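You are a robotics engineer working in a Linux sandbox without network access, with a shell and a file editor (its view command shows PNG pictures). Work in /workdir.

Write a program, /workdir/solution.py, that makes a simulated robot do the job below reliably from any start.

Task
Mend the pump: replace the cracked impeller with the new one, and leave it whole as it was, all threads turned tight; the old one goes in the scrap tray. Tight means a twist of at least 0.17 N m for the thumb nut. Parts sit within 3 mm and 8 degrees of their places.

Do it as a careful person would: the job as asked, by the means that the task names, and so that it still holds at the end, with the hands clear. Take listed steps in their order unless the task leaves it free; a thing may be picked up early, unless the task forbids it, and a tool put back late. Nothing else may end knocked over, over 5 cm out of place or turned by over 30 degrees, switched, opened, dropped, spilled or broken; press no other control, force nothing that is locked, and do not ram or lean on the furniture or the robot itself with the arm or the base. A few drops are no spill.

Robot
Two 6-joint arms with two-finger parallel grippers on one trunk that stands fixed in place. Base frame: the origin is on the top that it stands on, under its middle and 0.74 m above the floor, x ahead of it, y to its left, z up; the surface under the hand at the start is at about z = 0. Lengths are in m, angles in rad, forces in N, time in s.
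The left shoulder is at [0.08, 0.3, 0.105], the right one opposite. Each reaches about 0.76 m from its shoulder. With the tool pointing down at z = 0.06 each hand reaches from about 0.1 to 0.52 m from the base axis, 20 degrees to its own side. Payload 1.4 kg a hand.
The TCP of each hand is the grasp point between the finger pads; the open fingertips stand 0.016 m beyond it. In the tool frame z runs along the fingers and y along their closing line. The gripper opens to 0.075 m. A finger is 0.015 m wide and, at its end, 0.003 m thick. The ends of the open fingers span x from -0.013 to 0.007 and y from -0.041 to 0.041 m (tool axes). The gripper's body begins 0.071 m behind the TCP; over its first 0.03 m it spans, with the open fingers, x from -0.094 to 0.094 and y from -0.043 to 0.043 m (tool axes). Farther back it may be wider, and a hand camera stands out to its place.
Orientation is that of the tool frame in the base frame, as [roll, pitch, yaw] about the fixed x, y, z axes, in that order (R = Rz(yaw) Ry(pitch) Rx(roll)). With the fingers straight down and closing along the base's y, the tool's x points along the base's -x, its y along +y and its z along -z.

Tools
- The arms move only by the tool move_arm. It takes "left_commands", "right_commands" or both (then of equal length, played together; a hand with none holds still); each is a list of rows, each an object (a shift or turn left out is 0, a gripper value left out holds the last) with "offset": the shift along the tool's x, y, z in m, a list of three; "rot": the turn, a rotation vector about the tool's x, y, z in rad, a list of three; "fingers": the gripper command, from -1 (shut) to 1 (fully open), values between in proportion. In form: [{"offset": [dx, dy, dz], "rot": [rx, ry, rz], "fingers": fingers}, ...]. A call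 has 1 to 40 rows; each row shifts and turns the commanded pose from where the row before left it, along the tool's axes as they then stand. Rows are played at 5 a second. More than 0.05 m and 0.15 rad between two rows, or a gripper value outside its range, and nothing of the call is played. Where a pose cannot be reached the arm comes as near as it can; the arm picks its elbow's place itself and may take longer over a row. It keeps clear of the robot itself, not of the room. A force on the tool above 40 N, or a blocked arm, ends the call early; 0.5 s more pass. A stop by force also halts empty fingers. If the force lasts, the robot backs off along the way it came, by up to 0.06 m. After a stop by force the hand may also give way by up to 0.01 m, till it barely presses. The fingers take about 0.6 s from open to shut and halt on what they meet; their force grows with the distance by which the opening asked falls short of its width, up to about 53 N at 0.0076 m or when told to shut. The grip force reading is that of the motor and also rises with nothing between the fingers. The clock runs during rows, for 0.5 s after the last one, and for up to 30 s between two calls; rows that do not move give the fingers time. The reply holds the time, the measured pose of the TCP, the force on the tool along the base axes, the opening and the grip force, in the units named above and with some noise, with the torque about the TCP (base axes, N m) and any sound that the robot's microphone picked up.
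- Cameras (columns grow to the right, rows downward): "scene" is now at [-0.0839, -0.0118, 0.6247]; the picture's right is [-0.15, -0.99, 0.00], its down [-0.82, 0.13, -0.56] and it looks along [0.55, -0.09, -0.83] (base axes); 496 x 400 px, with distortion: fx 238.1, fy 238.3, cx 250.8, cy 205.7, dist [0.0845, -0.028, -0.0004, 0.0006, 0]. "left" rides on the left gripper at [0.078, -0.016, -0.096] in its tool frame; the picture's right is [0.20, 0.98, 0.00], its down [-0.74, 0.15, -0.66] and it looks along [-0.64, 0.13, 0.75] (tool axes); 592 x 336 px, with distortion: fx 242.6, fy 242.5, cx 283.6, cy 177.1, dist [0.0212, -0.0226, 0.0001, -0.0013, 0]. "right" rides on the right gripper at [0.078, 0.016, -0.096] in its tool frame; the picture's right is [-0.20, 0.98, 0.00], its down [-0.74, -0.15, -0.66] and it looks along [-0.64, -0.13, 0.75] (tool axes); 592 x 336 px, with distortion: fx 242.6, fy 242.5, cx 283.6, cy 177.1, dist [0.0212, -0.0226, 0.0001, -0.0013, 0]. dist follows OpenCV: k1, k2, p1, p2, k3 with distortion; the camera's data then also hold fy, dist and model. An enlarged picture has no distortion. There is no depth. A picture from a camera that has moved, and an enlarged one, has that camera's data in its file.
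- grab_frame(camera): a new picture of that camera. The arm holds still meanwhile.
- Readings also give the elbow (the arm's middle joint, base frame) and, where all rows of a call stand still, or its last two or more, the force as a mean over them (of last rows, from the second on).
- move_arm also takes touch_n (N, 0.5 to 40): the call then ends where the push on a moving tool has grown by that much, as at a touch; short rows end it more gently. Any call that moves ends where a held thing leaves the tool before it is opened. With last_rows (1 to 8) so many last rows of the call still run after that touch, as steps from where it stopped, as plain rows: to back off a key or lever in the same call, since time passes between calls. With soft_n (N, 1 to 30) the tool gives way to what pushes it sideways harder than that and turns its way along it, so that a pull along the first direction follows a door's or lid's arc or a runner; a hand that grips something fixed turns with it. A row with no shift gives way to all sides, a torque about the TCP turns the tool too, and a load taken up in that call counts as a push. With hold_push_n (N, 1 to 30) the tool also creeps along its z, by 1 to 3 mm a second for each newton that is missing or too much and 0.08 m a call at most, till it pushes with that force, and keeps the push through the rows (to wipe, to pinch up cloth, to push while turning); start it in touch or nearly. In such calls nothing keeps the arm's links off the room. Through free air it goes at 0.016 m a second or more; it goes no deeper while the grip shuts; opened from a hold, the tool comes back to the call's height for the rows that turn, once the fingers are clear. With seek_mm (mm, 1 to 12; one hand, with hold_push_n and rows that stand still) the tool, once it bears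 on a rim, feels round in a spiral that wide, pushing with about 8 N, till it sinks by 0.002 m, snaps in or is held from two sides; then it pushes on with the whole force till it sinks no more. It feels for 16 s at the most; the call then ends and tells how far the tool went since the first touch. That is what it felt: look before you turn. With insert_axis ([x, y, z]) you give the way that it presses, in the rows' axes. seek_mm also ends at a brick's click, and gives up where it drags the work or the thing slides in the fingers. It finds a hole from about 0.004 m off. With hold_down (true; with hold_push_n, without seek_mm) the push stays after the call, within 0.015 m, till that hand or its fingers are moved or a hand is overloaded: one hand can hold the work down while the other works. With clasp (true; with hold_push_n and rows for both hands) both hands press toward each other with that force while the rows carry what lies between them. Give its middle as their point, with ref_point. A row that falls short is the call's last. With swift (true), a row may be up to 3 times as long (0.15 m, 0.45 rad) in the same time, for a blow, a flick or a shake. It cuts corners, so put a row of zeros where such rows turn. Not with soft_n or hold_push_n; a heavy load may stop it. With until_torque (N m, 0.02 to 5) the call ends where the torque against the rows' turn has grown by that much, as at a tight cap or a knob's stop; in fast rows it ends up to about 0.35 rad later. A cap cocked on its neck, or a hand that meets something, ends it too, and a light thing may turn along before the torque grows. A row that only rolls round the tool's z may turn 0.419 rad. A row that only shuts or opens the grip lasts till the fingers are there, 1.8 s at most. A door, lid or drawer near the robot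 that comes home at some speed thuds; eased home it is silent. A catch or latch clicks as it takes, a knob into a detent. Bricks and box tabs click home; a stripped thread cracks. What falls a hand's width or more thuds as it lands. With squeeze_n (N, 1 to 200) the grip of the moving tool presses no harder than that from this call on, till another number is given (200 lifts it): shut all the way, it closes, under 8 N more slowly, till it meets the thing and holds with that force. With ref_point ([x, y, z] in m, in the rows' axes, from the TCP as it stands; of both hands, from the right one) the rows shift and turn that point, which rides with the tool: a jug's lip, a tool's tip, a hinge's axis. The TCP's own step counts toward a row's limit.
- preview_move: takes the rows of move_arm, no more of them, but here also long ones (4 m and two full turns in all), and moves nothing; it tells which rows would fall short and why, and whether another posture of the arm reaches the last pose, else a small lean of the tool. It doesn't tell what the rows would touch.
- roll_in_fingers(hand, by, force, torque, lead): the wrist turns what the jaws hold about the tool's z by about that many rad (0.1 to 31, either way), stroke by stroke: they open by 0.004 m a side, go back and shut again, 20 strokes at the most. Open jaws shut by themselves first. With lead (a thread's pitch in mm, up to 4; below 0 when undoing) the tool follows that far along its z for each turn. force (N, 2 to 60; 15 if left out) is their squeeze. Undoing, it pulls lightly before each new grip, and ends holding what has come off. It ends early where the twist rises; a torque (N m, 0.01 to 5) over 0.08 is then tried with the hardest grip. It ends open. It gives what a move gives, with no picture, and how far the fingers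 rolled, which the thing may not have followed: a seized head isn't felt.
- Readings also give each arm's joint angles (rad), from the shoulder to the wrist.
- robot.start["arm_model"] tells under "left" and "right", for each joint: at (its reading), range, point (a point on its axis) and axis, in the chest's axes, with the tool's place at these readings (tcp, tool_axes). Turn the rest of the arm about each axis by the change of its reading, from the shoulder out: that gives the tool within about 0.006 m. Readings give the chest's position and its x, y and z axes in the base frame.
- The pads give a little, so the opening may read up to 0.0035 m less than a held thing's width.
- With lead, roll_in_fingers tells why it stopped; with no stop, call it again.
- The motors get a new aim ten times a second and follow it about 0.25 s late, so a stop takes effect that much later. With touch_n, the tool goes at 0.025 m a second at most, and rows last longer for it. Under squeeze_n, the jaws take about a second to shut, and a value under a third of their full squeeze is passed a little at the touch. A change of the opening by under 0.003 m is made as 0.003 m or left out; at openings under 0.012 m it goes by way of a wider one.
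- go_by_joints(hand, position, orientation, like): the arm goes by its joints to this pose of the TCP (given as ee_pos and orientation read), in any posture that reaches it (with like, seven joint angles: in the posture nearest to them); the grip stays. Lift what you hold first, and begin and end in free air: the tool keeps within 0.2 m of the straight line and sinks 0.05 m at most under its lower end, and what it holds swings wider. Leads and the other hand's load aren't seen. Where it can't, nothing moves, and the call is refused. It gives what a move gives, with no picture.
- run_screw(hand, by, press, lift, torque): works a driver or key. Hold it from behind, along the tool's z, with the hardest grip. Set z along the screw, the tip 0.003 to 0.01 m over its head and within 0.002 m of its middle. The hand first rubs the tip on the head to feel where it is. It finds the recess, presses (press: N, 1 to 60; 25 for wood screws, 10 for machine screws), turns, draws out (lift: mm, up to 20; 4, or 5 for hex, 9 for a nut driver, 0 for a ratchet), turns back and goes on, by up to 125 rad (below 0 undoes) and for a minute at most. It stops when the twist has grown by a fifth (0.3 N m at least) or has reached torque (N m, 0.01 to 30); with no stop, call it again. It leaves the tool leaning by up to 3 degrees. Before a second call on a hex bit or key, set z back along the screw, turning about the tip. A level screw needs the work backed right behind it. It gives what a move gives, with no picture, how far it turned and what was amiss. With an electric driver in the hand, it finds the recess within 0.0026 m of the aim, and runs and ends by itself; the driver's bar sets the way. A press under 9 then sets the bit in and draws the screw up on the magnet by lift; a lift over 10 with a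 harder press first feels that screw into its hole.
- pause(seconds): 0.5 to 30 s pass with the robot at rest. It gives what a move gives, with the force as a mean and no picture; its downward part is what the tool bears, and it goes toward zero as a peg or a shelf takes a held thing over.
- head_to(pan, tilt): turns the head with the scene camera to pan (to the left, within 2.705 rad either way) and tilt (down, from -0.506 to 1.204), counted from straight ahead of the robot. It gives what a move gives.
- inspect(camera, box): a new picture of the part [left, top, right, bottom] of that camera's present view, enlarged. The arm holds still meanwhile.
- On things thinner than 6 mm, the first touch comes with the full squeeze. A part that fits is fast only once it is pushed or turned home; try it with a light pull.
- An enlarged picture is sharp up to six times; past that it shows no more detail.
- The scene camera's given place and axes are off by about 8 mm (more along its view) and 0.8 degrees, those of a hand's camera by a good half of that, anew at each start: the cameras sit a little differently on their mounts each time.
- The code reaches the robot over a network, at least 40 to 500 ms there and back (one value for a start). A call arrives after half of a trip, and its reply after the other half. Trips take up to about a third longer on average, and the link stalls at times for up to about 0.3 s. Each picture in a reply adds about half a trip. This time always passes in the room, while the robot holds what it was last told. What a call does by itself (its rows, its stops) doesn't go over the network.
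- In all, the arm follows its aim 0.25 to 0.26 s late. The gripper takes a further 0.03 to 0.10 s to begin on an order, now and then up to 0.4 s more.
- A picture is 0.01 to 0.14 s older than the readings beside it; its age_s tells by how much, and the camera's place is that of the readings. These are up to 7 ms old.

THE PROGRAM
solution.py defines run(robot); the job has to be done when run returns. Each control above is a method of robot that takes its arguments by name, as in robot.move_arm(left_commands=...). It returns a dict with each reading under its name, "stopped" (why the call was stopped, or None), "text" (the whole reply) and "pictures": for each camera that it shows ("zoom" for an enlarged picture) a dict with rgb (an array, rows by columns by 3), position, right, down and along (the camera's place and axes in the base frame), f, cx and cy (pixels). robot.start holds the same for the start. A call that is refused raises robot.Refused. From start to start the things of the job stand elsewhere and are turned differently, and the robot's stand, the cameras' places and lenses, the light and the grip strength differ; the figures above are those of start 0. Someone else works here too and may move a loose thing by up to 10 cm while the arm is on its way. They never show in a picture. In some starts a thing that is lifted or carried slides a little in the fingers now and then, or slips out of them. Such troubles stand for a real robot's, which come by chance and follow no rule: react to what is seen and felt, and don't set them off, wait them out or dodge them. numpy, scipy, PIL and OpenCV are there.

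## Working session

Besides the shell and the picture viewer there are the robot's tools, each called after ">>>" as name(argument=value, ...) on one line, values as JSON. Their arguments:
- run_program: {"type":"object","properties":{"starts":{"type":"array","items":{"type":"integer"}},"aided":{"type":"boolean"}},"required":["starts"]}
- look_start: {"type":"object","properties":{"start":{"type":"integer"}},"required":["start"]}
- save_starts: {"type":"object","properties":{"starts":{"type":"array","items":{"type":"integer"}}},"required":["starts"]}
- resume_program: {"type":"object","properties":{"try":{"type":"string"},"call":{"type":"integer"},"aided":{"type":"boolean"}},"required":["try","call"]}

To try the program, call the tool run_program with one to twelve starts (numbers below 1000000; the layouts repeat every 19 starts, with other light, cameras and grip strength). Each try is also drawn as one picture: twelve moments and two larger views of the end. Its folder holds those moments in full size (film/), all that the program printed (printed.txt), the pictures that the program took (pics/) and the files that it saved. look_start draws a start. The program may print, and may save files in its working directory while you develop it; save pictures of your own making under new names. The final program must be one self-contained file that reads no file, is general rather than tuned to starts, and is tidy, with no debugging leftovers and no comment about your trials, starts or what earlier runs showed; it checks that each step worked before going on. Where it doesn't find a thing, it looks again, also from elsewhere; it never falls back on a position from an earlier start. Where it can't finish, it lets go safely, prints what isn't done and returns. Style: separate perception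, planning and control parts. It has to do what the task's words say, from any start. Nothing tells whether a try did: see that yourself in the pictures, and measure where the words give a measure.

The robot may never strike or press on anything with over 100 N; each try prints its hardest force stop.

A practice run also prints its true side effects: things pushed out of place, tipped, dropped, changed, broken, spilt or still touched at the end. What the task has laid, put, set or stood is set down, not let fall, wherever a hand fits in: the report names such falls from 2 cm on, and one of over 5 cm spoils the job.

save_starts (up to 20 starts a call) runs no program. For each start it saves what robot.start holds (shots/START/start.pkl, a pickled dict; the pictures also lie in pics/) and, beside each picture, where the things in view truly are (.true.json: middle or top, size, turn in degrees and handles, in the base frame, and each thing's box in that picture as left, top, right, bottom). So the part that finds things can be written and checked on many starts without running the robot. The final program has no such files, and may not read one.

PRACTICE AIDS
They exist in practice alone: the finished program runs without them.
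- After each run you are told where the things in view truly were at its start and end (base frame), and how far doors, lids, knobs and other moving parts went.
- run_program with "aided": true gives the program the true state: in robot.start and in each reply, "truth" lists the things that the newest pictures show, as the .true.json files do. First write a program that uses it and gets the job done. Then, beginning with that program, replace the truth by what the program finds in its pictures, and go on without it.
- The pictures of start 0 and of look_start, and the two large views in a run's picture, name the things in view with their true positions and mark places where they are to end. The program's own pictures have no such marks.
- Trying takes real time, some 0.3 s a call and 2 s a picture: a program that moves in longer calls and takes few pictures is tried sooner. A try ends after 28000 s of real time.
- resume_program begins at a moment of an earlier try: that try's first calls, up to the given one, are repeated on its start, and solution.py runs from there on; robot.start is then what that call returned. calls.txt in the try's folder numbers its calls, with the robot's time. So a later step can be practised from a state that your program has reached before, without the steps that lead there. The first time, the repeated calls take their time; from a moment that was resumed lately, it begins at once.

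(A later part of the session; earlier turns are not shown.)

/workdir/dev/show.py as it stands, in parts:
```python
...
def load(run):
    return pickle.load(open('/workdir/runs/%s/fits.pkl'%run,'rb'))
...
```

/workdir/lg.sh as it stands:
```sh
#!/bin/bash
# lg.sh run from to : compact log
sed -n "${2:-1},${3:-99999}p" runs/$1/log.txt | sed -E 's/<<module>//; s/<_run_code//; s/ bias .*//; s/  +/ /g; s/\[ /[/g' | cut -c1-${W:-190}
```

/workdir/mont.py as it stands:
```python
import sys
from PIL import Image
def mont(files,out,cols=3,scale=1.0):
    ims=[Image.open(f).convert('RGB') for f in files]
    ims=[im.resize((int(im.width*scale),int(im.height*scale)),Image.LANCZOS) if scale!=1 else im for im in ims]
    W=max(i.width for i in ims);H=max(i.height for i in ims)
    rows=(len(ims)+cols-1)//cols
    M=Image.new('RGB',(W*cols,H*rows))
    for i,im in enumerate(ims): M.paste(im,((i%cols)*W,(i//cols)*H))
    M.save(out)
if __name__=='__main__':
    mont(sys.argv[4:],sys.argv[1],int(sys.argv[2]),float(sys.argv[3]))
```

```bash
cd /workdir && W=150 ./lg.sh 022_start0 455 | cut -c1-170; python - <<'E'
import json,glob
d=json.load(open(glob.glob('/workdir/shots/0/pics/*scene.true.json')[0]))
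print(json.dumps(d)[:2500])
E
```

```text
535 866 r swing_back<regrip<screw_on [309.8 -83.9 104.7] [-0.1 -0.1] roll 2.05 lag [-2 -17 13 -7 6 -8] f [2.2, 1.9, 1.7] mz -0.03 w 0.0336
536 867 r shut<close_on<regrip [309.7 -82.8 104.4] [-0.1 -0.1] roll 2.05 lag [-2 -1 1 1 1 4] f [0.6, 0.9, 1.0] mz -0.02 w 0.0219
 T thumb nut (0.31, -0.084, 0.087) -113.0 0
537 870 r wind<screw_on [306.4 -81.0 102.7] [-0.8 0.4] roll -2.04 lag [1 -16 9 -8 14 25] f [-1.1, -0.3, 1.2] mz 0.04 w 0.0219 part [306.0 -80.7 78.5]
 T thumb nut (0.309, -0.084, 0.087) -113.0 0
538 874 r swing_back<regrip<screw_on [309.9 -83.3 104.7] [-0.1 -0.0] roll 2.05 lag [-2 -17 16 -8 8 -7] f [1.9, 3.0, 1.1] mz -0.04 w 0.0339
 fit 68 sight_pump<gauge_nut<regrip 0.72 280 at [329.8 -47.1 0.0] by [-0.2 0.9 0.0] [0.1 0.0 -0.0] 0.1s
 corrected [0.2 -0.8 0.0] [-0.1 -0.0 0.0]
 fit 69 gauge_nut<regrip<screw_on 0.71 64 at [309.5 -83.5 79.6] by [-0.0 0.0 0.0] [-0.0 -0.0 0.0] 0.0s
540 876 r shut<close_on<regrip [309.2 -83.6 104.8] [-0.2 0.0] roll 2.05 lag [-2 2 -1 0 2 2] f [-1.2, -0.6, 0.1] mz 0.05 w 0.0219
 T thumb nut (0.31, -0.084, 0.087) 13.0 0
541 878 r wind<screw_on [306.2 -81.7 103.2] [-0.7 -0.0] roll -2.04 lag [-1 -16 10 -12 10 18] f [1.0, 1.0, 1.4] mz 0.03 w 0.0219 part [305.8 -81.4 78.0
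 T thumb nut (0.309, -0.084, 0.087) 13.0 0
542 882 r swing_back<regrip<screw_on [308.5 -84.2 103.4] [-0.2 -0.1] roll 2.04 lag [-3 -15 13 -10 8 -11] f [2.0, 2.9, 0.7] mz -0.01 w 0.0339
543 884 r shut<close_on<regrip [307.7 -83.1 102.7] [-0.3 0.2] roll 2.04 lag [-1 2 -5 6 5 2] f [-0.7, -1.4, -0.5] mz 0.03 w 0.0219
 T thumb nut (0.31, -0.084, 0.086) 140.0 0
544 887 r wind<screw_on [306.7 -83.2 101.1] [-0.8 -0.4] roll -2.05 lag [1 -17 12 -18 9 11] f [0.0, -0.4, 1.1] mz 0.03 w 0.0219 part [305.9 -81.5 77.3]
 T thumb nut (0.309, -0.084, 0.086) 140.0 0
545 890 r swing_back<regrip<screw_on [308.8 -83.8 102.9] [-0.0 0.2] roll 2.04 lag [-3 -8 5 -2 6 -10] f [1.3, 3.4, 1.4] mz -0.05 w 0.0339
546 892 r shut<close_on<regrip [308.1 -83.3 102.4] [-0.1 0.1] roll 2.04 lag [-3 -2 0 -1 0 -2] f [-0.6, -0.3, -0.2] mz 0.04 w 0.0216
 T thumb nut (0.309, -0.084, 0.085) -93.0 0
547 895 r wind<screw_on [306.8 -83.8 100.4] [-0.8 -0.1] roll -2.05 lag [5 -15 7 -14 12 15] f [3.2, 1.7, 0.8] mz 0.09 w 0.0216 part [306.1 -82.4 76.3]
 T thumb nut (0.309, -0.084, 0.085) -94.0 0
548 898 r swing_back<regrip<screw_on [309.3 -83.7 103.0] [0.0 0.1] roll 2.04 lag [-4 -10 10 -7 7 -16] f [2.6, 3.3, 1.1] mz -0.06 w 0.0345
 fit 70 sight_pump<gauge_nut<regrip 0.72 276 at [329.7 -48.4 0.4] by [-0.3 -0.4 0.4] [0.0 0.0 0.0] 0.0s
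 corrected [0.2 0.4 -0.4] [-0.0 -0.0 -0.0]
 fit 71 gauge_nut<regrip<screw_on 0.70 64 at [309.5 -83.5 77.6] by [-0.0 -0.0 -0.0] [0.0 0.0 -0.0] 0.0s
 T thumb nut (0.31, -0.084, 0.085) -94.0 0
550 900 r shut<close_on<regrip [308.7 -83.1 101.1] [-0.0 -0.0] roll 2.04 lag [-2 0 -6 4 0 0] f [-0.3, -0.3, -1.0] mz 0.01 w 0.0216
 T thumb nut (0.31, -0.084, 0.085) 31.0 0
551 903 r wind<screw_on [306.8 -82.6 99.6] [-0.9 -0.1] roll -2.04 lag [2 -19 14 -17 6 21] f [3.6, 1.1, 0.8] mz 0.08 w 0.0216 part [306.2 -81.8 76.1]
 T thumb nut (0.309, -0.084, 0.085) 30.0 0
552 906 r swing_back<regrip<screw_on [309.7 -84.4 100.2] [-0.1 -0.1] roll 2.05 lag [-2 -12 6 -4 6 -10] f [1.9, 2.1, 1.2] mz -0.03 w 0.0336
 T thumb nut (0.31, -0.084, 0.085) 30.0 0
553 908 r shut<close_on<regrip [309.6 -83.9 100.1] [-0.1 0.0] roll 2.04 lag [0 0 0 1 3 0] f [0.2, 0.2, 0.8] mz 0.05 w 0.0219
 T thumb nut (0.31, -0.084, 0.084) 156.0 0
554 910 r wind<screw_on [307.2 -82.6 98.2] [-1.0 0.2] roll -2.04 lag [6 -18 11 -12 15 23] f [0.4, 1.7, 0.9] mz 0.06 w 0.0219 part [306.9 -82.7 75.1]
 T thumb nut (0.309, -0.084, 0.084) 156.0 0
555 914 r swing_back<regrip<screw_on [311.3 -83.3 102.2] [0.0 0.1] roll 2.04 lag [1 -15 17 -9 7 -9] f [0.7, 2.4, 1.2] mz -0.01 w 0.0339
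 fit 72 sight_pump<gauge_nut<regrip 0.72 272 at [330.2 -48.6 -0.2] by [0.2 -0.6 -0.2] [-0.1 -0.1 -0.0] 0.0s
 corrected [-0.1 0.5 0.2] [0.1 0.1 0.0]
 fit 73 gauge_nut<regrip<screw_on 0.72 64 at [309.5 -83.5 76.3] by [-0.0 -0.0 0.1] [0.0 0.0 -0.0] 0.0s
557 916 r shut<close_on<regrip [310.4 -83.4 102.2] [-0.4 -0.0] roll 2.04 lag [1 -2 2 -6 2 1] f [-0.4, 0.8, 0.1] mz -0.01 w 0.0219
 T thumb nut (0.31, -0.084, 0.084) 92.0 0
558 918 r wind<screw_on [308.3 -84.2 101.6] [-0.6 -0.4] roll -0.13 lag [-8 3 0 -7 8 28] f [-1.2, 0.5, 0.2] mz 0.21 w 0.0219 part [308.5 -84.0 75.7]
559 919 r let_go<leave_nut<screw_on [308.0 -84.0 101.6] [-0.7 -0.5] roll -0.12 lag [-1 -2 2 -3 0 1] f [0.1, 0.4, 0.8] mz 0.02 w 0.0339
560 920 r move<leave_nut<screw_on [307.5 -85.1 119.7] [-1.0 -0.5] roll -0.12 lag [3 12 -18 10 2 3] f [-3.8, -2.3, -1.3] mz 0.02 w 0.0339
CHECKPOINT 10 call 560
=== STEP 11 tighten thumb nut 3
561 924 r travel<take_from_pump<tighten [311.0 -83.2 118.5] [0.0 0.1] roll 2.05 lag [-2 -14 15 -7 7 -10] f [2.4, 2.7, 1.4] mz -0.02 w 0.0339
 fit 74 sight_pump<take_from_pump<tighten 0.72 358 at [330.7 -47.7 1.1] by [0.7 0.3 1.1] [0.0 -0.0 0.0] 0.1s
 corrected [-0.6 -0.2 -1.1] [-0.0 0.0 -0.0]
563 925 r move<come_down_on<take_from_pump [309.4 -83.1 112.3] [-0.2 0.0] roll 2.05 lag [4 -9 12 -10 5 -1] f [1.9, 2.0, -0.4] mz 0.0 w 0.0339
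564 926 r move<come_down_on<take_from_pump [309.3 -83.7 100.7] [-0.2 -0.0] roll 2.05 lag [2 1 9 -9 8 10] f [0.3, 0.5, 1.3] mz 0.0 w 0.0339
565 928 r shut<close_on<take_from_pump [309.3 -83.4 100.7] [-0.2 -0.0] roll 2.05 lag [-1 -1 1 0 0 0] f [-0.7, -0.4, 0.0] mz 0.04 w 0.0216
 T thumb nut (0.309, -0.012, 0.084) 79.0 0
 T thumb nut (0.309, -0.084, 0.084) 87.0 0
566 929 r tighten [309.0 -83.3 101.0] [-0.2 -0.2] roll 1.91 lag [5 12 -8 -3 5 45] f [-1.4, -2.2, 0.0] mz 0.35 w 0.0216 part [309.2 -83.5 76.3]
567 930 r tighten [309.5 -83.9 100.7] [-0.4 -0.3] roll 1.85 lag [4 9 -6 -14 4 46] f [-1.2, -2.2, -0.4] mz 0.29 w 0.0216 part [309.5 -84.1 76.0]
 T thumb nut (0.309, -0.084, 0.084) 86.0 0
568 931 r tighten [309.0 -83.4 100.7] [-0.1 -0.2] roll 1.78 lag [3 12 -10 -8 4 33] f [-0.6, -1.9, 0.3] mz 0.23 w 0.0216 part [309.2 -83.6 76.0]
569 932 r tighten [309.6 -84.3 100.7] [-0.4 -0.2] roll 1.71 lag [1 9 -6 -8 2 28] f [-2.1, -2.6, 0.8] mz 0.16 w 0.0213 part [309.6 -84.6 76.0]
570 934 r tighten [309.1 -83.8 100.9] [-0.3 -0.2] roll 1.65 lag [4 10 -6 -13 6 31] f [-1.3, -1.2, -0.8] mz 0.23 w 0.0213 part [309.1 -84.1 76.2]
571 935 r tighten [309.2 -84.3 100.8] [-0.4 -0.2] roll 1.60 lag [2 11 -8 -13 6 38] f [-1.5, -2.8, 0.2] mz 0.3 w 0.0213 part [309.2 -84.6 76.1]
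 T thumb nut (0.309, -0.084, 0.084) 85.0 0
572 936 r tighten [309.1 -84.1 100.9] [-0.4 -0.4] roll 1.55 lag [1 10 -7 -15 5 49] f [-1.0, -3.9, -0.4] mz 0.36 w 0.0213 part [309.1 -84.5 76.2]
573 937 r let_go<leave_nut<tighten [308.6 -84.8 100.5] [-0.6 -0.4] roll 1.56 lag [1 1 -3 -1 2 3] f [-1.1, -1.1, -1.1] mz -0.01 w 0.0342
574 938 r move<leave_nut<tighten [307.6 -85.3 118.5] [-1.0 -0.6] roll 1.56 lag [0 8 -12 6 3 3] f [-1.5, -1.5, -0.8] mz -0.02 w 0.0342
CHECKPOINT 11 call 574
=== STEP 12 tighten thumb nut 2
575 941 r travel<take_from_pump<tighten [311.0 -13.9 118.1] [-0.0 0.0] roll 2.06 lag [11 0 7 -6 8 0] f [1.2, 1.4, 0.8] mz -0.01 w 0.0342
 fit 75 sight_pump<take_from_pump<tighten 0.59 351 at [328.3 -46.5 -0.3] by [-1.7 1.5 -0.3] [0.1 0.1 0.3] 0.1s
 corrected [1.8 -1.3 0.2] [-0.1 -0.1 -0.3]
577 942 r move<come_down_on<take_from_pump [310.0 -12.8 114.5] [-0.2 0.1] roll 2.05 lag [9 -4 20 -18 3 8] f [0.9, 0.2, 1.0] mz 0.03 w 0.0342
578 944 r move<come_down_on<take_from_pump [309.9 -12.5 101.4] [-0.1 0.1] roll 2.05 lag [6 -3 12 -8 9 0] f [1.1, 0.7, 0.9] mz 0.01 w 0.0342
579 945 r shut<close_on<take_from_pump [310.7 -13.0 101.1] [-0.1 0.2] roll 2.05 lag [3 0 -1 2 1 0] f [-1.0, 0.1, 0.8] mz 0.01 w 0.0216
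580 946 r tighten [309.7 -12.4 100.9] [-0.1 -0.1] roll 1.90 lag [6 12 -11 5 6 35] f [-0.7, -3.0, 0.1] mz 0.23 w 0.0213 part [308.5 -12.0 75.8]
 T thumb nut (0.309, -0.012, 0.084) 78.0 0
581 948 r tighten [309.7 -12.3 101.0] [-0.3 -0.3] roll 1.85 lag [4 8 -4 -3 2 44] f [1.6, -0.7, 0.2] mz 0.34 w 0.0213 part [308.5 -11.9 75.9]
 T thumb nut (0.309, -0.012, 0.084) 76.0 0
582 949 r tighten [310.0 -12.5 100.9] [-0.1 -0.3] roll 1.79 lag [3 11 -10 -8 1 47] f [-0.5, -1.3, 0.2] mz 0.31 w 0.0213 part [308.9 -12.1 75.8]
 T thumb nut (0.309, -0.012, 0.084) 74.0 0
583 950 r tighten [310.0 -13.2 101.1] [-0.2 -0.4] roll 1.74 lag [3 13 -11 -4 -4 59] f [-0.7, -2.5, 1.2] mz 0.4 w 0.0213 part [308.9 -12.7 76.0]
 T thumb nut (0.309, -0.012, 0.084) 73.0 0
584 951 r let_go<leave_nut<tighten [310.3 -13.9 101.2] [-0.3 -0.4] roll 1.75 lag [2 1 -1 -1 0 5] f [-1.7, -0.5, -1.0] mz 0.01 w 0.0342
585 952 r move<leave_nut<tighten [310.9 -14.4 120.2] [-0.4 -0.4] roll 1.75 lag [3 9 -10 7 2 3] f [-0.7, -1.3, -0.4] mz -0.01 w 0.0342
CHECKPOINT 12 call 585
=== STEP 13 tighten thumb nut 1
586 955 r travel<take_from_pump<tighten [370.5 -48.6 120.6] [0.2 0.1] roll 2.05 lag [-5 5 9 -9 1 -11] f [1.0, 1.5, 1.7] mz -0.04 w 0.0342
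 fit 76 sight_pump<take_from_pump<tighten 0.68 310 at [331.2 -50.3 -1.0] by [1.2 -2.3 -1.0] [-0.2 0.1 -0.3] 0.1s
 corrected [-1.3 2.1 1.0] [0.2 -0.1 0.3]
588 956 r move<come_down_on<take_from_pump [371.8 -48.5 112.9] [-0.1 0.3] roll 2.05 lag [-1 10 9 -6 5 -4] f [0.1, 1.4, 1.1] mz -0.04 w 0.0342
589 958 r move<come_down_on<take_from_pump [371.0 -47.2 101.5] [0.1 0.3] roll 2.05 lag [5 3 7 -4 10 8] f [0.5, 1.0, 1.0] mz -0.02 w 0.0342
590 959 r shut<close_on<take_from_pump [371.2 -47.6 101.5] [0.1 0.3] roll 2.05 lag [1 0 0 0 0 -1] f [0.3, 0.9, 0.5] mz -0.02 w 0.0216
 T thumb nut (0.371, -0.048, 0.084) -139.0 0
591 960 r tighten [370.2 -47.0 101.8] [-0.3 -0.1] roll 1.90 lag [4 12 -8 0 7 42] f [-1.9, -2.2, -0.1] mz 0.29 w 0.0213 part [370.1 -47.1 76.3]
 T thumb nut (0.371, -0.048, 0.084) -141.0 0
592 962 r tighten [371.2 -48.3 101.5] [-0.4 0.0] roll 1.85 lag [3 13 -10 -4 10 51] f [-0.8, -1.9, 0.1] mz 0.37 w 0.0213 part [371.0 -48.3 76.1]
593 963 r let_go<leave_nut<tighten [371.2 -48.2 101.6] [-0.4 0.0] roll 1.85 lag [0 0 0 0 0 2] f [-1.0, 0.2, -0.3] mz 0.02 w 0.0342
594 964 r move<leave_nut<tighten [370.6 -48.4 121.2] [-0.6 0.2] roll 1.85 lag [1 12 -12 7 1 2] f [-1.6, -1.1, -0.9] mz -0.02 w 0.0342
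CHECKPOINT 13 call 594
=== STEP 14 clear the hands
595 967 r go_home [398.0 -295.0 123.0] [-1.4 0.5] roll -0.01 lag [-5 -4 6 0 -5 7] f [-3.4, -0.8, -2.0] mz 0.05 w 0.0342
CHECKPOINT 14 call 595
{"time_s": 0.0, "things": [{"name": "new impeller", "centre": [0.19, 0.096, 0.019], "size": [0.055, 0.048, 0.039], "yaw": 63.0, "tilt": 0, "foot_top_z": [0.0, 0.039], "box": [184, 243, 204, 264]}, {"name": "pump cover", "centre": [0.33, -0.048, 0.085], "size": [0.1, 0.1, 0.025], "yaw": -90.0, "tilt": 0, "foot_top_z": [0.072, 0.097], "box": [222, 179, 257, 207]}, {"name": "thumb nut", "centre": [0.371, -0.048, 0.084], "size": [0.023, 0.023, 0.016], "yaw": -90.0, "tilt": 0, "foot_top_z": [0.076, 0.092], "box": [234, 175, 242, 183]}, {"name": "thumb nut", "centre": [0.309, -0.012, 0.084], "size": [0.023, 0.023, 0.016], "yaw": -90.0, "tilt": 0, "foot_top_z": [0.076, 0.092], "box": [224, 193, 232, 202]}, {"name": "thumb nut", "centre": [0.31, -0.084, 0.084], "size": [0.023, 0.023, 0.016], "yaw": -90.0, "tilt": 0, "foot_top_z": [0.076, 0.092], "box": [249, 191, 257, 199]}, {"name": "scrap", "top": [0.282, -0.261, 0.004], "size": [0.104, 0.094], "yaw": -67.0}, {"name": "scrap tray", "centre": [0.282, -0.261, 0.014], "size": [0.11, 0.1, 0.028], "yaw": -67.0, "tilt": 0, "foot_top_z": [0.0, 0.028], "box": [288, 189, 336, 230]}, {"name": "pump leaflet", "centre": [0.601, -0.173, 0.133], "size": [0.42, 0.193, 0.265], "yaw": -90.0, "tilt": 0, "foot_top_z": [0.0, 0.265], "box": [194, 58, 328, 169]}]}
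```

```bash
cd /workdir && ls shots/0/pics && python mont.py /tmp/a.png 4 1 $(for i in 0 1 2 3 4 5 6 7 8 9 10 11; do echo shots/$i/pics/000_scene.png; done)
```

```text
000_left.json
000_left.png
000_left.true.json
000_right.json
000_right.png
000_right.true.json
000_scene.json
000_scene.png
000_scene.true.json
```

View /tmp/a.png

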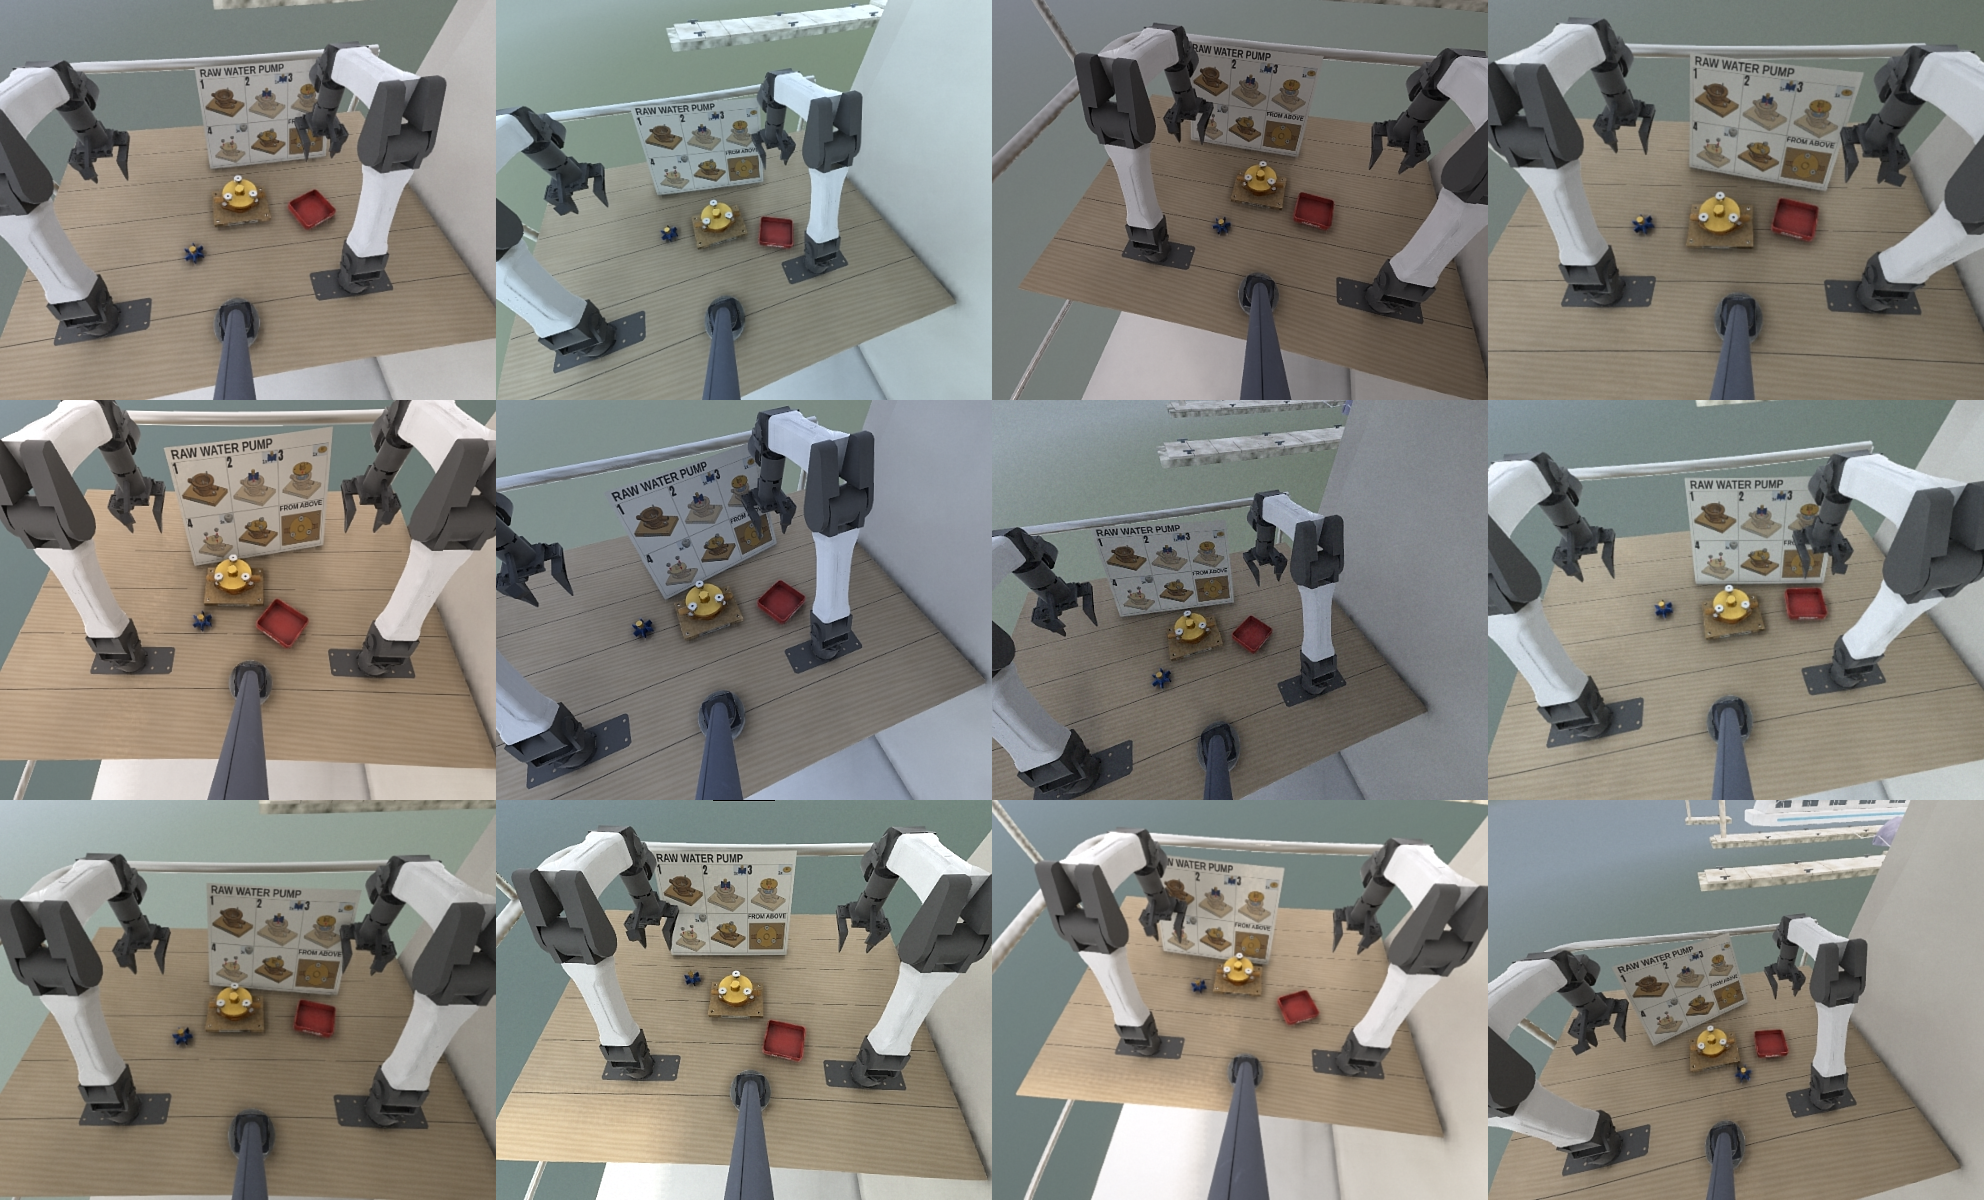

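```bash
cd /workdir && grep -n "STEP" runs/022_start0/log.txt; W=165 ./lg.sh 022_start0 1 215 | grep -v "^ T" | grep -v corrected | cut -c1-165 | awk 'NR>=1' | sed -E 's/lag \[[^]]*\] //' | head -150
```

```text
1:=== STEP 6 fit the new impeller
79:=== STEP 7 put the cover on
156:=== STEP 8 screw on thumb nut 1
286:=== STEP 9 screw on thumb nut 2
398:=== STEP 10 screw on thumb nut 3
503:=== STEP 11 tighten thumb nut 3
524:=== STEP 12 tighten thumb nut 2
542:=== STEP 13 tighten thumb nut 1
556:=== STEP 14 clear the hands
=== STEP 6 fit the new impeller
275 460 r travel<pick_up<put_in [188.1 97.2 85.5] [-0.5 0.1] roll -0.01 f [-1.6, -6.3, -2.7] mz 0.03 w 0.0366
 fit 0 pick_up<put_in<fit_new 0.89 183 at [192.7 99.0 -0.6] by [2.7 3.0 -0.6] [-0.1 0.5 -0.0] 0.9s
277 462 r travel<pick_up<put_in [192.8 99.0 60.7] [-0.2 -0.5] roll -0.38 f [3.1, 6.0, 1.3] mz 0.0 w 0.0366
 fit 1 pick_up<put_in<fit_new 0.95 171 at [195.0 98.2 1.0] by [2.3 -0.9 1.6] [0.3 0.1 -0.2] 0.1s
279 464 r settle<come_down_on<pick_up [194.1 96.9 59.8] [-0.3 -0.8] roll -0.38 f [-0.5, -0.4, -1.2] mz -0.01 w 0.0366
280 465 r move<come_down_on<pick_up [194.0 98.0 40.6] [-0.3 -0.4] roll -0.38 f [1.7, 3.3, 1.6] mz 0.01 w 0.0366
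281 467 r settle<come_down_on<pick_up [193.9 97.8 41.4] [-0.3 -0.6] roll -0.38 f [-0.2, 1.0, 0.5] mz -0.01 w 0.0366
282 469 r shut<close_on<pick_up [193.5 98.7 44.9] [-0.2 -0.3] roll -0.38 f [1.3, 2.7, 0.7] mz 0.04 w 0.0129
283 470 r move<pick_up<put_in [193.3 99.0 60.5] [-0.2 -0.3] roll -0.38 f [-1.7, -3.4, -1.5] mz 0.02 w 0.0108 part [193.7 99.4 16.7]
284 474 r travel<mate<put_in [327.3 -47.7 128.8] [-0.7 -0.5] roll -1.51 f [0.8, 0.0, 0.7] mz 0.02 w 0.0108 part [327.4 -48.7 84.9]
 fit 2 sight_pump<hover<mate 0.82 204 at [330.6 -50.2 -0.3] by [0.6 -2.2 -0.3] [-0.1 0.2 -0.3] 0.0s
 fit 3 regard_grip<hover<mate 0.80 118 at [325.7 -45.7 86.2] by [-0.9 1.0 0.9] [0.4 -0.2 0.5] 0.0s
286 476 r move<hover<mate [329.4 -48.4 119.2] [-0.4 -0.5] roll -1.51 f [-0.5, 1.1, 0.8] mz -0.01 w 0.0108 part [328.8 -48.4 76.2]
287 477 r settle<hover<mate [329.4 -47.9 119.3] [-0.5 -0.7] roll -1.54 f [-1.0, -1.0, -1.0] mz 0.03 w 0.0108 part [328.7 -48.1 76.3]
288 478 r settle<hover<mate [330.6 -47.9 119.1] [0.1 -0.6] roll -1.51 f [1.3, 0.3, 1.1] mz 0.01 w 0.0108 part [330.4 -48.0 76.1]
 fit 4 sight_pump<hover<mate 0.82 219 at [329.5 -47.7 0.5] by [-0.5 0.3 0.5] [0.0 0.1 0.0] 0.0s
 fit 5 regard_grip<hover<mate 0.90 114 at [330.0 -47.3 77.7] by [-0.8 1.1 2.1] [0.9 1.0 -0.2] 0.0s
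290 481 r dip<mate<put_in [330.9 -48.1 112.1] [-0.9 -1.1] roll -1.51 f [-4.1, -2.4, 1.9] mz -0.03 w 0.015 part [329.2 -47.6 71.2]
291 482 r slide<mate<put_in [330.0 -47.0 112.3] [0.0 -1.2] roll -1.51 f [2.9, 0.9, 3.8] mz 0.01 w 0.015 part [328.9 -46.5 71.3]
292 483 r slide<mate<put_in [330.1 -47.1 110.6] [0.3 -1.3] roll -1.51 f [1.9, 0.2, 8.1] mz -0.01 w 0.015 part [329.2 -46.7 69.7]
293 484 r slide<mate<put_in [330.7 -47.8 110.0] [0.3 -1.1] roll -1.51 f [2.2, 1.2, 8.0] mz 0.01 w 0.015 part [329.8 -47.2 69.1]
294 486 r slide<mate<put_in [330.3 -47.4 109.2] [0.3 -1.3] roll -1.51 f [0.9, 1.3, 9.0] mz 0.01 w 0.015 part [329.4 -47.0 68.3]
295 487 r slide<mate<put_in [330.2 -47.7 107.6] [0.3 -1.3] roll -1.51 f [1.5, 0.2, 11.6] mz -0.01 w 0.015 part [329.4 -47.3 66.7]
296 488 r slide<mate<put_in [330.6 -48.1 107.6] [0.2 -1.4] roll -1.51 f [0.8, 0.7, 10.8] mz 0.02 w 0.015 part [329.7 -47.8 66.7]
297 489 r slide<mate<put_in [330.4 -47.5 105.9] [0.3 -1.4] roll -1.51 f [0.0, 0.1, 14.4] mz 0.04 w 0.015 part [329.5 -47.1 65.0]
298 490 r relax<slide<mate [329.8 -46.9 107.1] [0.0 -1.1] roll -1.51 f [-2.8, -2.0, -2.2] mz 0.02 w 0.015 part [328.8 -46.3 66.1]
299 491 r shut<put_in<fit_new [329.9 -46.8 107.2] [-0.1 -1.2] roll -1.51 f [-1.6, -1.8, -1.6] mz 0.01 w 0.0144 part [328.8 -46.3 66.3]
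300 492 r slide<put_in<fit_new [330.2 -47.4 107.2] [0.1 -1.2] roll -1.51 f [1.8, 0.0, 3.0] mz 0.04 w 0.0144 part [329.2 -46.9 66.3]
301 494 r slide<put_in<fit_new [330.1 -47.3 106.7] [0.1 -1.5] roll -1.51 f [2.0, 1.3, 6.1] mz 0.01 w 0.0144 part [329.1 -47.0 65.8]
302 495 r slide<put_in<fit_new [330.5 -47.6 106.5] [0.1 -1.4] roll -1.51 f [0.7, 1.7, 6.6] mz -0.04 w 0.0144 part [329.5 -47.3 65.5]
303 496 r slide<put_in<fit_new [330.4 -47.5 106.1] [0.3 -1.3] roll -1.51 f [2.4, 2.1, 13.8] mz 0.01 w 0.0144 part [329.6 -47.1 65.2]
304 497 r slide<put_in<fit_new [330.9 -48.0 105.3] [0.2 -1.4] roll -1.51 f [0.6, -0.3, 14.1] mz -0.02 w 0.0144 part [330.0 -47.7 64.4]
305 499 r slide<put_in<fit_new [330.3 -47.4 101.2] [0.1 -1.7] roll -1.51 f [0.9, -0.6, 14.4] mz -0.01 w 0.0144 part [329.3 -47.2 60.3]
306 500 r slide<put_in<fit_new [331.2 -48.3 95.9] [0.2 -1.6] roll -1.51 f [0.0, -0.3, 15.3] mz -0.03 w 0.0144 part [330.3 -48.1 55.0]
307 501 r slide<put_in<fit_new [330.5 -47.8 90.9] [0.2 -1.5] roll -1.51 f [0.9, 0.3, 13.8] mz -0.04 w 0.0144 part [329.5 -47.5 50.0]
308 502 r slide<put_in<fit_new [330.9 -48.0 90.2] [0.3 -1.5] roll -1.51 f [1.0, 0.8, 17.0] mz -0.03 w 0.0144 part [330.0 -47.7 49.3]
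309 503 r slide<put_in<fit_new [331.0 -48.3 89.9] [0.4 -1.4] roll -1.51 f [1.4, 1.3, 17.8] mz 0.0 w 0.0144 part [330.2 -47.9 49.0]
310 505 r slide<put_in<fit_new [330.2 -47.6 89.5] [0.4 -1.6] roll -1.51 f [0.1, -0.7, 22.1] mz 0.01 w 0.0144 part [329.4 -47.3 48.6]
311 506 r slide<put_in<fit_new [330.0 -49.4 87.8] [0.3 -1.5] roll -1.51 f [-0.5, -1.6, 21.5] mz -0.03 w 0.0144 part [329.1 -49.1 46.9]
312 507 r slide<put_in<fit_new [329.0 -48.8 87.5] [0.2 -1.6] roll -1.51 f [0.0, -1.8, 24.3] mz 0.03 w 0.0144 part [328.0 -48.6 46.6]
313 508 r slide<put_in<fit_new [329.5 -49.7 83.2] [-0.1 -1.9] roll -1.51 f [-1.1, -0.9, 26.5] mz 0.01 w 0.0144 part [328.3 -49.7 42.3]
314 510 r slide<put_in<fit_new [329.1 -49.2 83.1] [0.1 -1.7] roll -1.51 f [0.9, -1.9, 26.3] mz 0.02 w 0.0144 part [328.0 -49.0 42.1]
315 511 r slide<put_in<fit_new [329.1 -49.6 82.8] [0.1 -1.9] roll -1.51 f [-1.5, -1.9, 29.8] mz 0.03 w 0.0144 part [328.0 -49.6 41.8]
316 512 r relax<slide<put_in [329.1 -47.6 90.6] [0.8 -0.9] roll -1.51 f [2.3, -3.9, 5.5] mz 0.11 w 0.0144 part [328.6 -46.8 49.7]
317 513 r let_go<put_in<fit_new [326.7 -45.9 91.2] [0.6 -1.0] roll -1.52 f [-0.3, -1.7, -0.1] mz 0.03 w 0.0363
318 514 r move<put_in<fit_new [325.6 -46.3 112.3] [0.3 -1.3] roll -1.52 f [-1.2, -1.0, -1.1] mz 0.04 w 0.0363
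 fit 6 sight_pump<fit_new 0.87 278 at [328.9 -47.0 -0.1] by [-1.1 1.0 -0.1] [-0.0 0.0 0.3] 0.0s
 fit 7 fit_new 0.86 98 at [330.1 -48.1 50.2] by [0.1 -0.1 0.6] [0.2 -0.1 -0.8] 0.0s
CHECKPOINT 6 call 319
=== STEP 7 put the cover on
320 518 r travel<pick_up<put_in [400.4 -206.4 64.8] [-0.0 0.1] roll -0.01 f [1.9, 1.4, 1.5] mz -0.02 w 0.0462
 fit 8 pick_up<put_in<put_on_cover 0.70 182 at [403.7 -211.4 0.3] by [1.9 -3.7 0.7] [-0.3 0.0 3.4] 1.5s
322 521 r travel<pick_up<put_in [403.8 -210.8 51.5] [0.2 0.0] roll 0.00 f [-0.2, 0.6, 1.1] mz -0.01 w 0.0462
 fit 9 pick_up<put_in<put_on_cover 0.67 184 at [404.1 -211.6 -0.6] by [0.4 -0.2 -0.9] [-0.1 0.2 -0.3] 0.1s
324 523 r move<come_down_on<pick_up [402.5 -211.1 45.1] [-0.2 -0.1] roll 0.00 f [0.0, -0.4, 0.2] mz 0.02 w 0.0462
325 524 r move<come_down_on<pick_up [402.6 -210.6 22.8] [-0.3 -0.1] roll -0.00 f [0.5, 1.4, 1.5] mz 0.03 w 0.0462
326 526 r shut<close_on<pick_up [402.3 -210.2 22.9] [-0.3 -0.1] roll -0.00 f [0.9, 1.0, 1.0] mz 0.01 w 0.0249
327 527 r move<pick_up<put_in [400.6 -210.1 29.3] [-0.9 -0.3] roll -0.00 f [1.0, 0.9, -4.3] mz -0.02 w 0.0249 part [401.8 -209.8 5.7]
328 531 r travel<mate<put_in [355.6 -52.6 117.9] [-0.6 0.0] roll -0.95 f [3.1, 1.8, -2.1] mz -0.01 w 0.0249 part [356.9 -53.0 94.4]
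 fit 10 sight_pump<hover<mate 0.82 186 at [330.1 -48.4 0.1] by [0.1 -0.4 0.1] [0.0 -0.2 -0.1] 0.0s
 fit 11 regard_grip<hover<mate 0.72 133 at [357.3 -52.6 93.5] by [0.3 -0.1 -0.7] [-0.2 -0.7 -1.2] 0.0s
330 533 r move<hover<mate [332.7 -48.2 112.9] [0.4 0.5] roll -0.99 f [3.7, 1.4, 0.7] mz 0.02 w 0.0249 part [334.6 -48.5 88.7]
331 534 r settle<hover<mate [330.1 -49.1 113.4] [-0.3 0.5] roll -0.98 f [0.2, 1.2, -1.6] mz -0.04 w 0.0249 part [331.8 -49.4 89.2]
332 535 r settle<hover<mate [329.8 -49.6 113.5] [-0.4 0.4] roll -0.98 f [-1.3, -1.7, -4.4] mz -0.02 w 0.0249 part [331.5 -49.9 89.3]
333 537 r settle<hover<mate [329.8 -49.4 113.5] [-0.4 0.4] roll -0.98 f [0.7, -0.3, -1.7] mz -0.01 w 0.0249 part [331.5 -49.7 89.3]
334 538 r settle<hover<mate [329.8 -49.4 113.4] [-0.4 0.4] roll -0.98 f [0.7, -0.5, -2.6] mz -0.01 w 0.0249 part [331.5 -49.7 89.2]
335 539 r settle<hover<mate [329.5 -49.3 113.4] [-0.4 0.4] roll -0.98 f [0.7, 0.4, -2.2] mz 0.01 w 0.0249 part [331.2 -49.6 89.2]
336 540 r settle<hover<mate [329.5 -49.3 113.4] [-0.4 0.4] roll -0.98 f [0.3, 0.1, -2.6] mz 0.06 w 0.0249 part [331.2 -49.6 89.2]
 fit 12 sight_pump<hover<mate 0.70 60 at [329.7 -47.8 0.1] by [-0.3 0.2 0.1] [-0.0 0.0 0.0] 0.0s
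 fit 13 regard_grip<hover<mate 0.70 145 at [330.8 -49.6 89.8] by [-0.7 0.2 0.7] [0.4 1.9 0.8] 0.0s
338 542 r settle<hover<mate [329.3 -47.9 111.9] [0.7 -0.8] roll -1.00 f [1.9, 1.5, -2.1] mz 0.07 w 0.0249 part [330.7 -48.6 88.4]
339 543 r settle<hover<mate [329.0 -48.3 111.8] [0.6 -0.8] roll -1.00 f [-1.6, -0.8, -3.7] mz -0.05 w 0.0249 part [330.4 -48.9 88.3]
340 544 r settle<hover<mate [328.9 -47.9 111.9] [0.5 -0.7] roll -1.00 f [1.7, 1.0, -1.3] mz -0.02 w 0.0249 part [330.2 -48.5 88.3]
341 545 r settle<hover<mate [329.1 -47.7 111.2] [0.5 -0.7] roll -1.00 f [1.7, 2.7, -1.2] mz 0.01 w 0.0249 part [330.4 -48.3 87.6]
342 546 r settle<hover<mate [328.8 -47.2 110.9] [0.7 -0.5] roll -1.00 f [3.3, 1.7, -1.4] mz 0.01 w 0.0249 part [330.2 -47.7 87.4]
343 548 r settle<hover<mate [329.0 -47.6 110.8] [0.6 -0.6] roll -1.00 f [0.8, 0.6, -2.2] mz -0.02 w 0.0249 part [330.4 -48.1 87.3]
 fit 14 sight_pump<hover<mate 0.79 46 at [330.7 -48.2 -0.1] by [0.7 -0.2 -0.1] [-0.0 -0.1 -0.1] 0.0s
 fit 15 regard_grip<hover<mate 0.73 149 at [329.8 -48.0 87.3] by [0.0 -0.0 -0.1] [0.0 -0.1 -1.5] 0.0s
345 549 r settle<hover<mate [328.7 -47.9 110.9] [0.7 -0.5] roll -0.97 f [0.0, -0.2, -2.9] mz 0.0 w 0.0249 part [330.0 -48.4 87.3]
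346 550 r settle<hover<mate [328.9 -48.5 111.1] [0.7 -0.5] roll -0.98 f [-1.6, -0.6, -3.9] mz -0.03 w 0.0249 part [330.2 -49.1 87.5]
347 552 r settle<hover<mate [328.0 -47.7 111.3] [0.5 -0.3] roll -0.98 f [-0.2, -0.9, -3.2] mz -0.05 w 0.0249 part [329.3 -48.1 87.7]
348 553 r settle<hover<mate [328.3 -48.1 111.4] [0.5 -0.4] roll -0.98 f [0.9, 0.1, -3.6] mz 0.04 w 0.0249 part [329.6 -48.6 87.8]
349 554 r settle<hover<mate [328.3 -48.1 111.4] [0.5 -0.4] roll -0.98 f [-0.2, -0.2, -2.9] mz 0.01 w 0.0249 part [329.6 -48.6 87.8]
350 555 r settle<hover<mate [328.3 -48.1 111.4] [0.5 -0.4] roll -0.98 f [-0.7, 0.2, -3.2] mz 0.03 w 0.0249 part [329.6 -48.6 87.8]
 fit 16 sight_pump<hover<mate 0.78 46 at [329.9 -48.6 0.2] by [-0.1 -0.6 0.2] [-0.0 0.0 -0.1] 0.0s
 fit 17 regard_grip<hover<mate 0.72 150 at [329.6 -48.0 87.6] by [-0.0 0.0 0.1] [0.0 0.1 -0.4] 0.0s
352 557 r settle<hover<mate [328.1 -47.5 111.3] [0.5 -0.4] roll -0.97 f [1.1, 1.4, -2.4] mz -0.02 w 0.0249 part [329.4 -48.0 87.7]
353 558 r settle<hover<mate [328.5 -47.8 110.9] [0.8 -0.7] roll -0.97 f [-0.1, 0.0, -3.5] mz 0.04 w 0.0249 part [329.9 -48.3 87.4]
354 559 r settle<hover<mate [328.4 -47.7 110.9] [0.8 -0.7] roll -0.97 f [1.4, -0.2, -3.5] mz 0.04 w 0.0249 part [329.8 -48.2 87.4]
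355 560 r settle<hover<mate [328.4 -47.8 110.9] [0.8 -0.7] roll -0.97 f [2.5, 1.6, -2.9] mz -0.01 w 0.0249 part [329.8 -48.3 87.4]
356 562 r settle<hover<mate [328.5 -47.9 110.9] [0.8 -0.7] roll -0.97 f [-0.5, 0.3, -2.9] mz 0.01 w 0.0249 part [329.9 -48.4 87.4]
357 563 r settle<hover<mate [328.5 -47.9 110.9] [0.8 -0.7] roll -0.97 f [1.1, 0.9, -3.4] mz -0.01 w 0.0249 part [329.9 -48.4 87.4]
 fit 18 sight_pump<hover<mate 0.78 47 at [329.9 -47.6 -0.2] by [-0.1 0.4 -0.2] [-0.0 0.0 0.1] 0.0s
 fit 19 regard_grip<hover<mate 0.71 150 at [330.0 -48.8 87.6] by [0.0 0.0 0.0] [-0.0 -0.1 -0.2] 0.0s
359 565 r dip<mate<put_in [329.2 -47.7 100.5] [-0.2 -1.5] roll -0.97 f [-0.1, -0.1, -2.0] mz 0.0 w 0.0249 part [330.2 -48.5 77.0]
360 566 r shut<put_in<put_on_cover [329.2 -47.7 100.4] [-0.2 -1.5] roll -0.97 f [0.6, -0.2, -1.9] mz 0.0 w 0.0249 part [330.2 -48.5 76.9]
361 567 r slide<put_in<put_on_cover [329.0 -47.4 96.7] [1.1 -0.3] roll -0.97 f [3.8, 1.7, 0.5] mz -0.02 w 0.0249 part [330.5 -47.8 73.2]
362 569 r slide<put_in<put_on_cover [329.0 -47.4 95.6] [1.4 0.0] roll -0.97 f [4.2, 1.9, 2.9] mz 0.0 w 0.0249 part [330.7 -47.7 72.1]
363 570 r slide<put_in<put_on_cover [328.9 -47.4 95.2] [1.7 0.1] roll -0.98 f [1.9, 1.2, 6.7] mz 0.05 w 0.0249 part [330.7 -47.6 71.7]
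364 571 r slide<put_in<put_on_cover [329.5 -48.0 94.8] [1.7 0.1] roll -0.97 f [-0.6, -0.7, 9.3] mz -0.1 w 0.0249 part [331.3 -48.2 71.3]
365 572 r relax<slide<put_in [329.2 -47.9 95.8] [1.7 0.1] roll -0.97 f [-0.5, 0.1, 0.0] mz 0.01 w 0.0249 part [331.0 -48.1 72.3]
366 573 r let_go<put_in<put_on_cover [328.9 -47.6 95.9] [1.7 0.1] roll -0.97 f [0.1, -0.9, 0.7] mz 0.01 w 0.0459
367 574 r move<put_in<put_on_cover [327.9 -48.0 112.6] [0.9 -0.5] roll -0.97 f [0.3, -0.7, -2.0] mz 0.04 w 0.0459
CHECKPOINT 7 call 367
=== STEP 8 screw on thumb nut 1
368 578 r travel<pick_up<screw_on [204.2 -43.8 68.8] [-0.3 0.3] roll 0.37 f [0.3, 0.0, 0.4] mz -0.02 w 0.0429
 fit 20 pick_up<screw_on 0.96 64 at [207.7 -44.5 0.0] by [-0.4 0.5 -1.3] [0.1 0.1 0.0] 0.1s
370 579 r travel<pick_up<screw_on [205.6 -44.4 43.1] [-0.0 -0.0] roll 0.37 f [-0.4, 0.1, 0.8] mz 0.03 w 0.0429
 fit 21 pick_up<screw_on 0.84 64 at [208.6 -44.5 -0.5] by [1.0 0.1 -0.5] [0.2 -0.1 -0.0] 0.1s
372 581 r move<come_down_on<pick_up [206.7 -43.9 36.7] [-0.1 -0.1] roll 0.38 f [-0.8, -0.6, 0.6] mz -0.06 w 0.0429
373 582 r settle<come_down_on<pick_up [206.9 -44.3 36.9] [-0.2 -0.2] roll 0.38 f [-0.9, -0.6, -1.0] mz -0.03 w 0.0429
374 584 r settle<come_down_on<pick_up [207.6 -44.0 36.8] [-0.1 -0.1] roll 0.38 f [-0.9, 0.1, -0.7] mz 0.0 w 0.0429
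375 585 r move<come_down_on<pick_up [207.3 -44.1 25.4] [-0.1 -0.1] roll 0.38 f [-0.4, 0.6, 1.7] mz -0.02 w 0.0429
376 586 r shut<close_on<pick_up [205.9 -44.8 25.3] [-0.3 -0.4] roll 0.38 f [1.2, 0.5, 0.0] mz 0.01 w 0.0213
377 587 r move<pick_up<screw_on [205.0 -45.2 38.9] [-0.6 -0.8] roll 0.38 f [-0.1, 1.5, -0.2] mz -0.01 w 0.0213 part [204.9 -44.6 13.2]
378 591 r travel<mate<screw_on [370.3 -50.4 123.0] [0.0 -0.5] roll 2.05 f [2.8, 2.7, 0.8] mz 0.05 w 0.0213 part [369.4 -50.2 97.2]
 fit 22 sight_pump<hover<mate 0.78 163 at [334.0 -47.3 0.1] by [4.0 0.7 0.1] [0.5 -0.1 -0.3] 0.0s
 fit 23 regard_grip<hover<mate 0.99 43 at [365.7 -49.6 97.3] by [0.1 0.3 0.2] [-0.3 -0.3 0.0] 0.0s
380 592 r move<hover<mate [370.2 -49.1 115.8] [0.0 0.1] roll 2.05 f [1.0, 1.2, 0.9] mz -0.04 w 0.0213 part [369.4 -48.4 90.2]
381 594 r settle<hover<mate [370.5 -48.6 117.5] [0.1 0.1] roll 2.09 f [0.0, -0.3, -0.8] mz 0.0 w 0.0213 part [369.7 -47.9 91.9]
382 595 r settle<hover<mate [370.9 -48.4 117.6] [0.5 0.4] roll 2.04 f [0.0, 1.0, -0.6] mz -0.02 w 0.0213 part [370.3 -47.5 92.0]
383 596 r settle<hover<mate [370.6 -49.0 117.8] [0.6 0.2] roll 2.05 f [-0.9, 0.2, -0.9] mz 0.01 w 0.0213 part [370.1 -48.2 92.2]
384 597 r settle<hover<mate [370.6 -49.2 118.0] [0.6 -0.2] roll 2.07 f [-0.5, -1.1, -1.5] mz -0.01 w 0.0213 part [370.0 -48.6 92.4]
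385 598 r settle<hover<mate [370.0 -49.3 117.9] [0.4 -0.0] roll 2.05 f [-1.0, -1.9, -2.2] mz 0.0 w 0.0213 part [369.4 -48.6 92.3]
386 600 r settle<hover<mate [370.1 -49.4 118.0] [0.5 -0.1] roll 2.05 f [-1.6, -1.7, -1.0] mz 0.01 w 0.0213 part [369.5 -48.7 92.5]
 fit 24 sight_pump<hover<mate 0.83 159 at [329.1 -47.4 -0.4] by [-0.9 0.6 -0.4] [0.1 0.3 0.2] 0.0s
 fit 25 regard_grip<hover<mate 0.99 43 at [370.1 -49.5 93.3] by [0.2 -0.2 0.2] [-0.2 -0.1 -0.0] 0.0s
388 601 r settle<hover<mate [369.9 -48.4 116.5] [0.4 -0.0] roll 2.05 f [-0.4, -0.8, -0.3] mz 0.01 w 0.0213 part [369.5 -47.9 91.2]
389 602 r settle<hover<mate [370.8 -48.4 117.1] [0.7 -0.3] roll 2.07 f [-0.6, -1.5, -0.8] mz -0.03 w 0.0213 part [370.5 -48.1 91.7]
390 604 r settle<hover<mate [370.5 -49.2 116.9] [0.7 -0.1] roll 2.05 f [-1.1, -1.8, -0.6] mz 0.0 w 0.0213 part [370.2 -48.8 91.5]
391 605 r settle<hover<mate [370.6 -48.3 117.0] [0.6 -0.3] roll 2.06 f [1.1, -0.6, 0.1] mz -0.02 w 0.0213 part [370.2 -47.9 91.6]
392 606 r settle<hover<mate [370.5 -49.4 116.9] [0.6 -0.1] roll 2.04 f [-0.4, -0.4, -0.3] mz 0.01 w 0.0213 part [370.1 -49.0 91.6]
393 607 r settle<hover<mate [369.6 -49.4 117.0] [0.3 -0.3] roll 2.06 f [-0.9, -1.4, -1.5] mz 0.0 w 0.0213 part [369.1 -49.1 91.6]
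 fit 26 sight_pump<hover<mate 0.80 156 at [329.7 -48.1 0.2] by [-0.3 -0.1 0.2] [0.1 0.1 0.0] 0.0s
 fit 27 regard_grip<hover<mate 0.99 43 at [369.5 -49.0 91.8] by [0.2 -0.2 0.3] [-0.1 -0.1 -0.0] 0.0s
395 609 r settle<hover<mate [369.9 -48.8 117.1] [0.6 -0.2] roll 2.04 f [-0.3, -0.2, -1.1] mz 0.03 w 0.0213 part [369.7 -48.6 92.0]
396 610 r settle<hover<mate [370.1 -49.6 116.9] [0.5 -0.1] roll 2.03 f [-1.2, -1.1, -0.9] mz 0.02 w 0.0213 part [369.8 -49.4 91.9]
397 611 r settle<hover<mate [370.4 -48.9 116.7] [0.4 -0.0] roll 2.05 f [-1.8, -1.5, -1.3] mz 0.03 w 0.0213 part [370.2 -48.6 91.7]
398 612 r settle<hover<mate [371.2 -48.5 117.5] [0.6 -0.3] roll 2.07 f [0.2, 0.6, -0.1] mz 0.01 w 0.0213 part [371.0 -48.3 92.4]
 fit 28 sight_pump<hover<mate 0.78 154 at [330.6 -48.3 -0.1] by [0.6 -0.3 -0.1] [-0.0 -0.0 0.0] 0.0s
 fit 29 regard_grip<hover<mate 0.99 43 at [370.7 -48.2 92.8] by [0.2 -0.2 0.3] [-0.2 -0.1 -0.0] 0.0s
400 614 r dip<mate<screw_on [370.1 -47.4 107.0] [-0.8 -1.1] roll 2.06 f [-1.0, -0.9, 0.7] mz -0.01 w 0.0213 part [369.6 -47.7 82.2]
```

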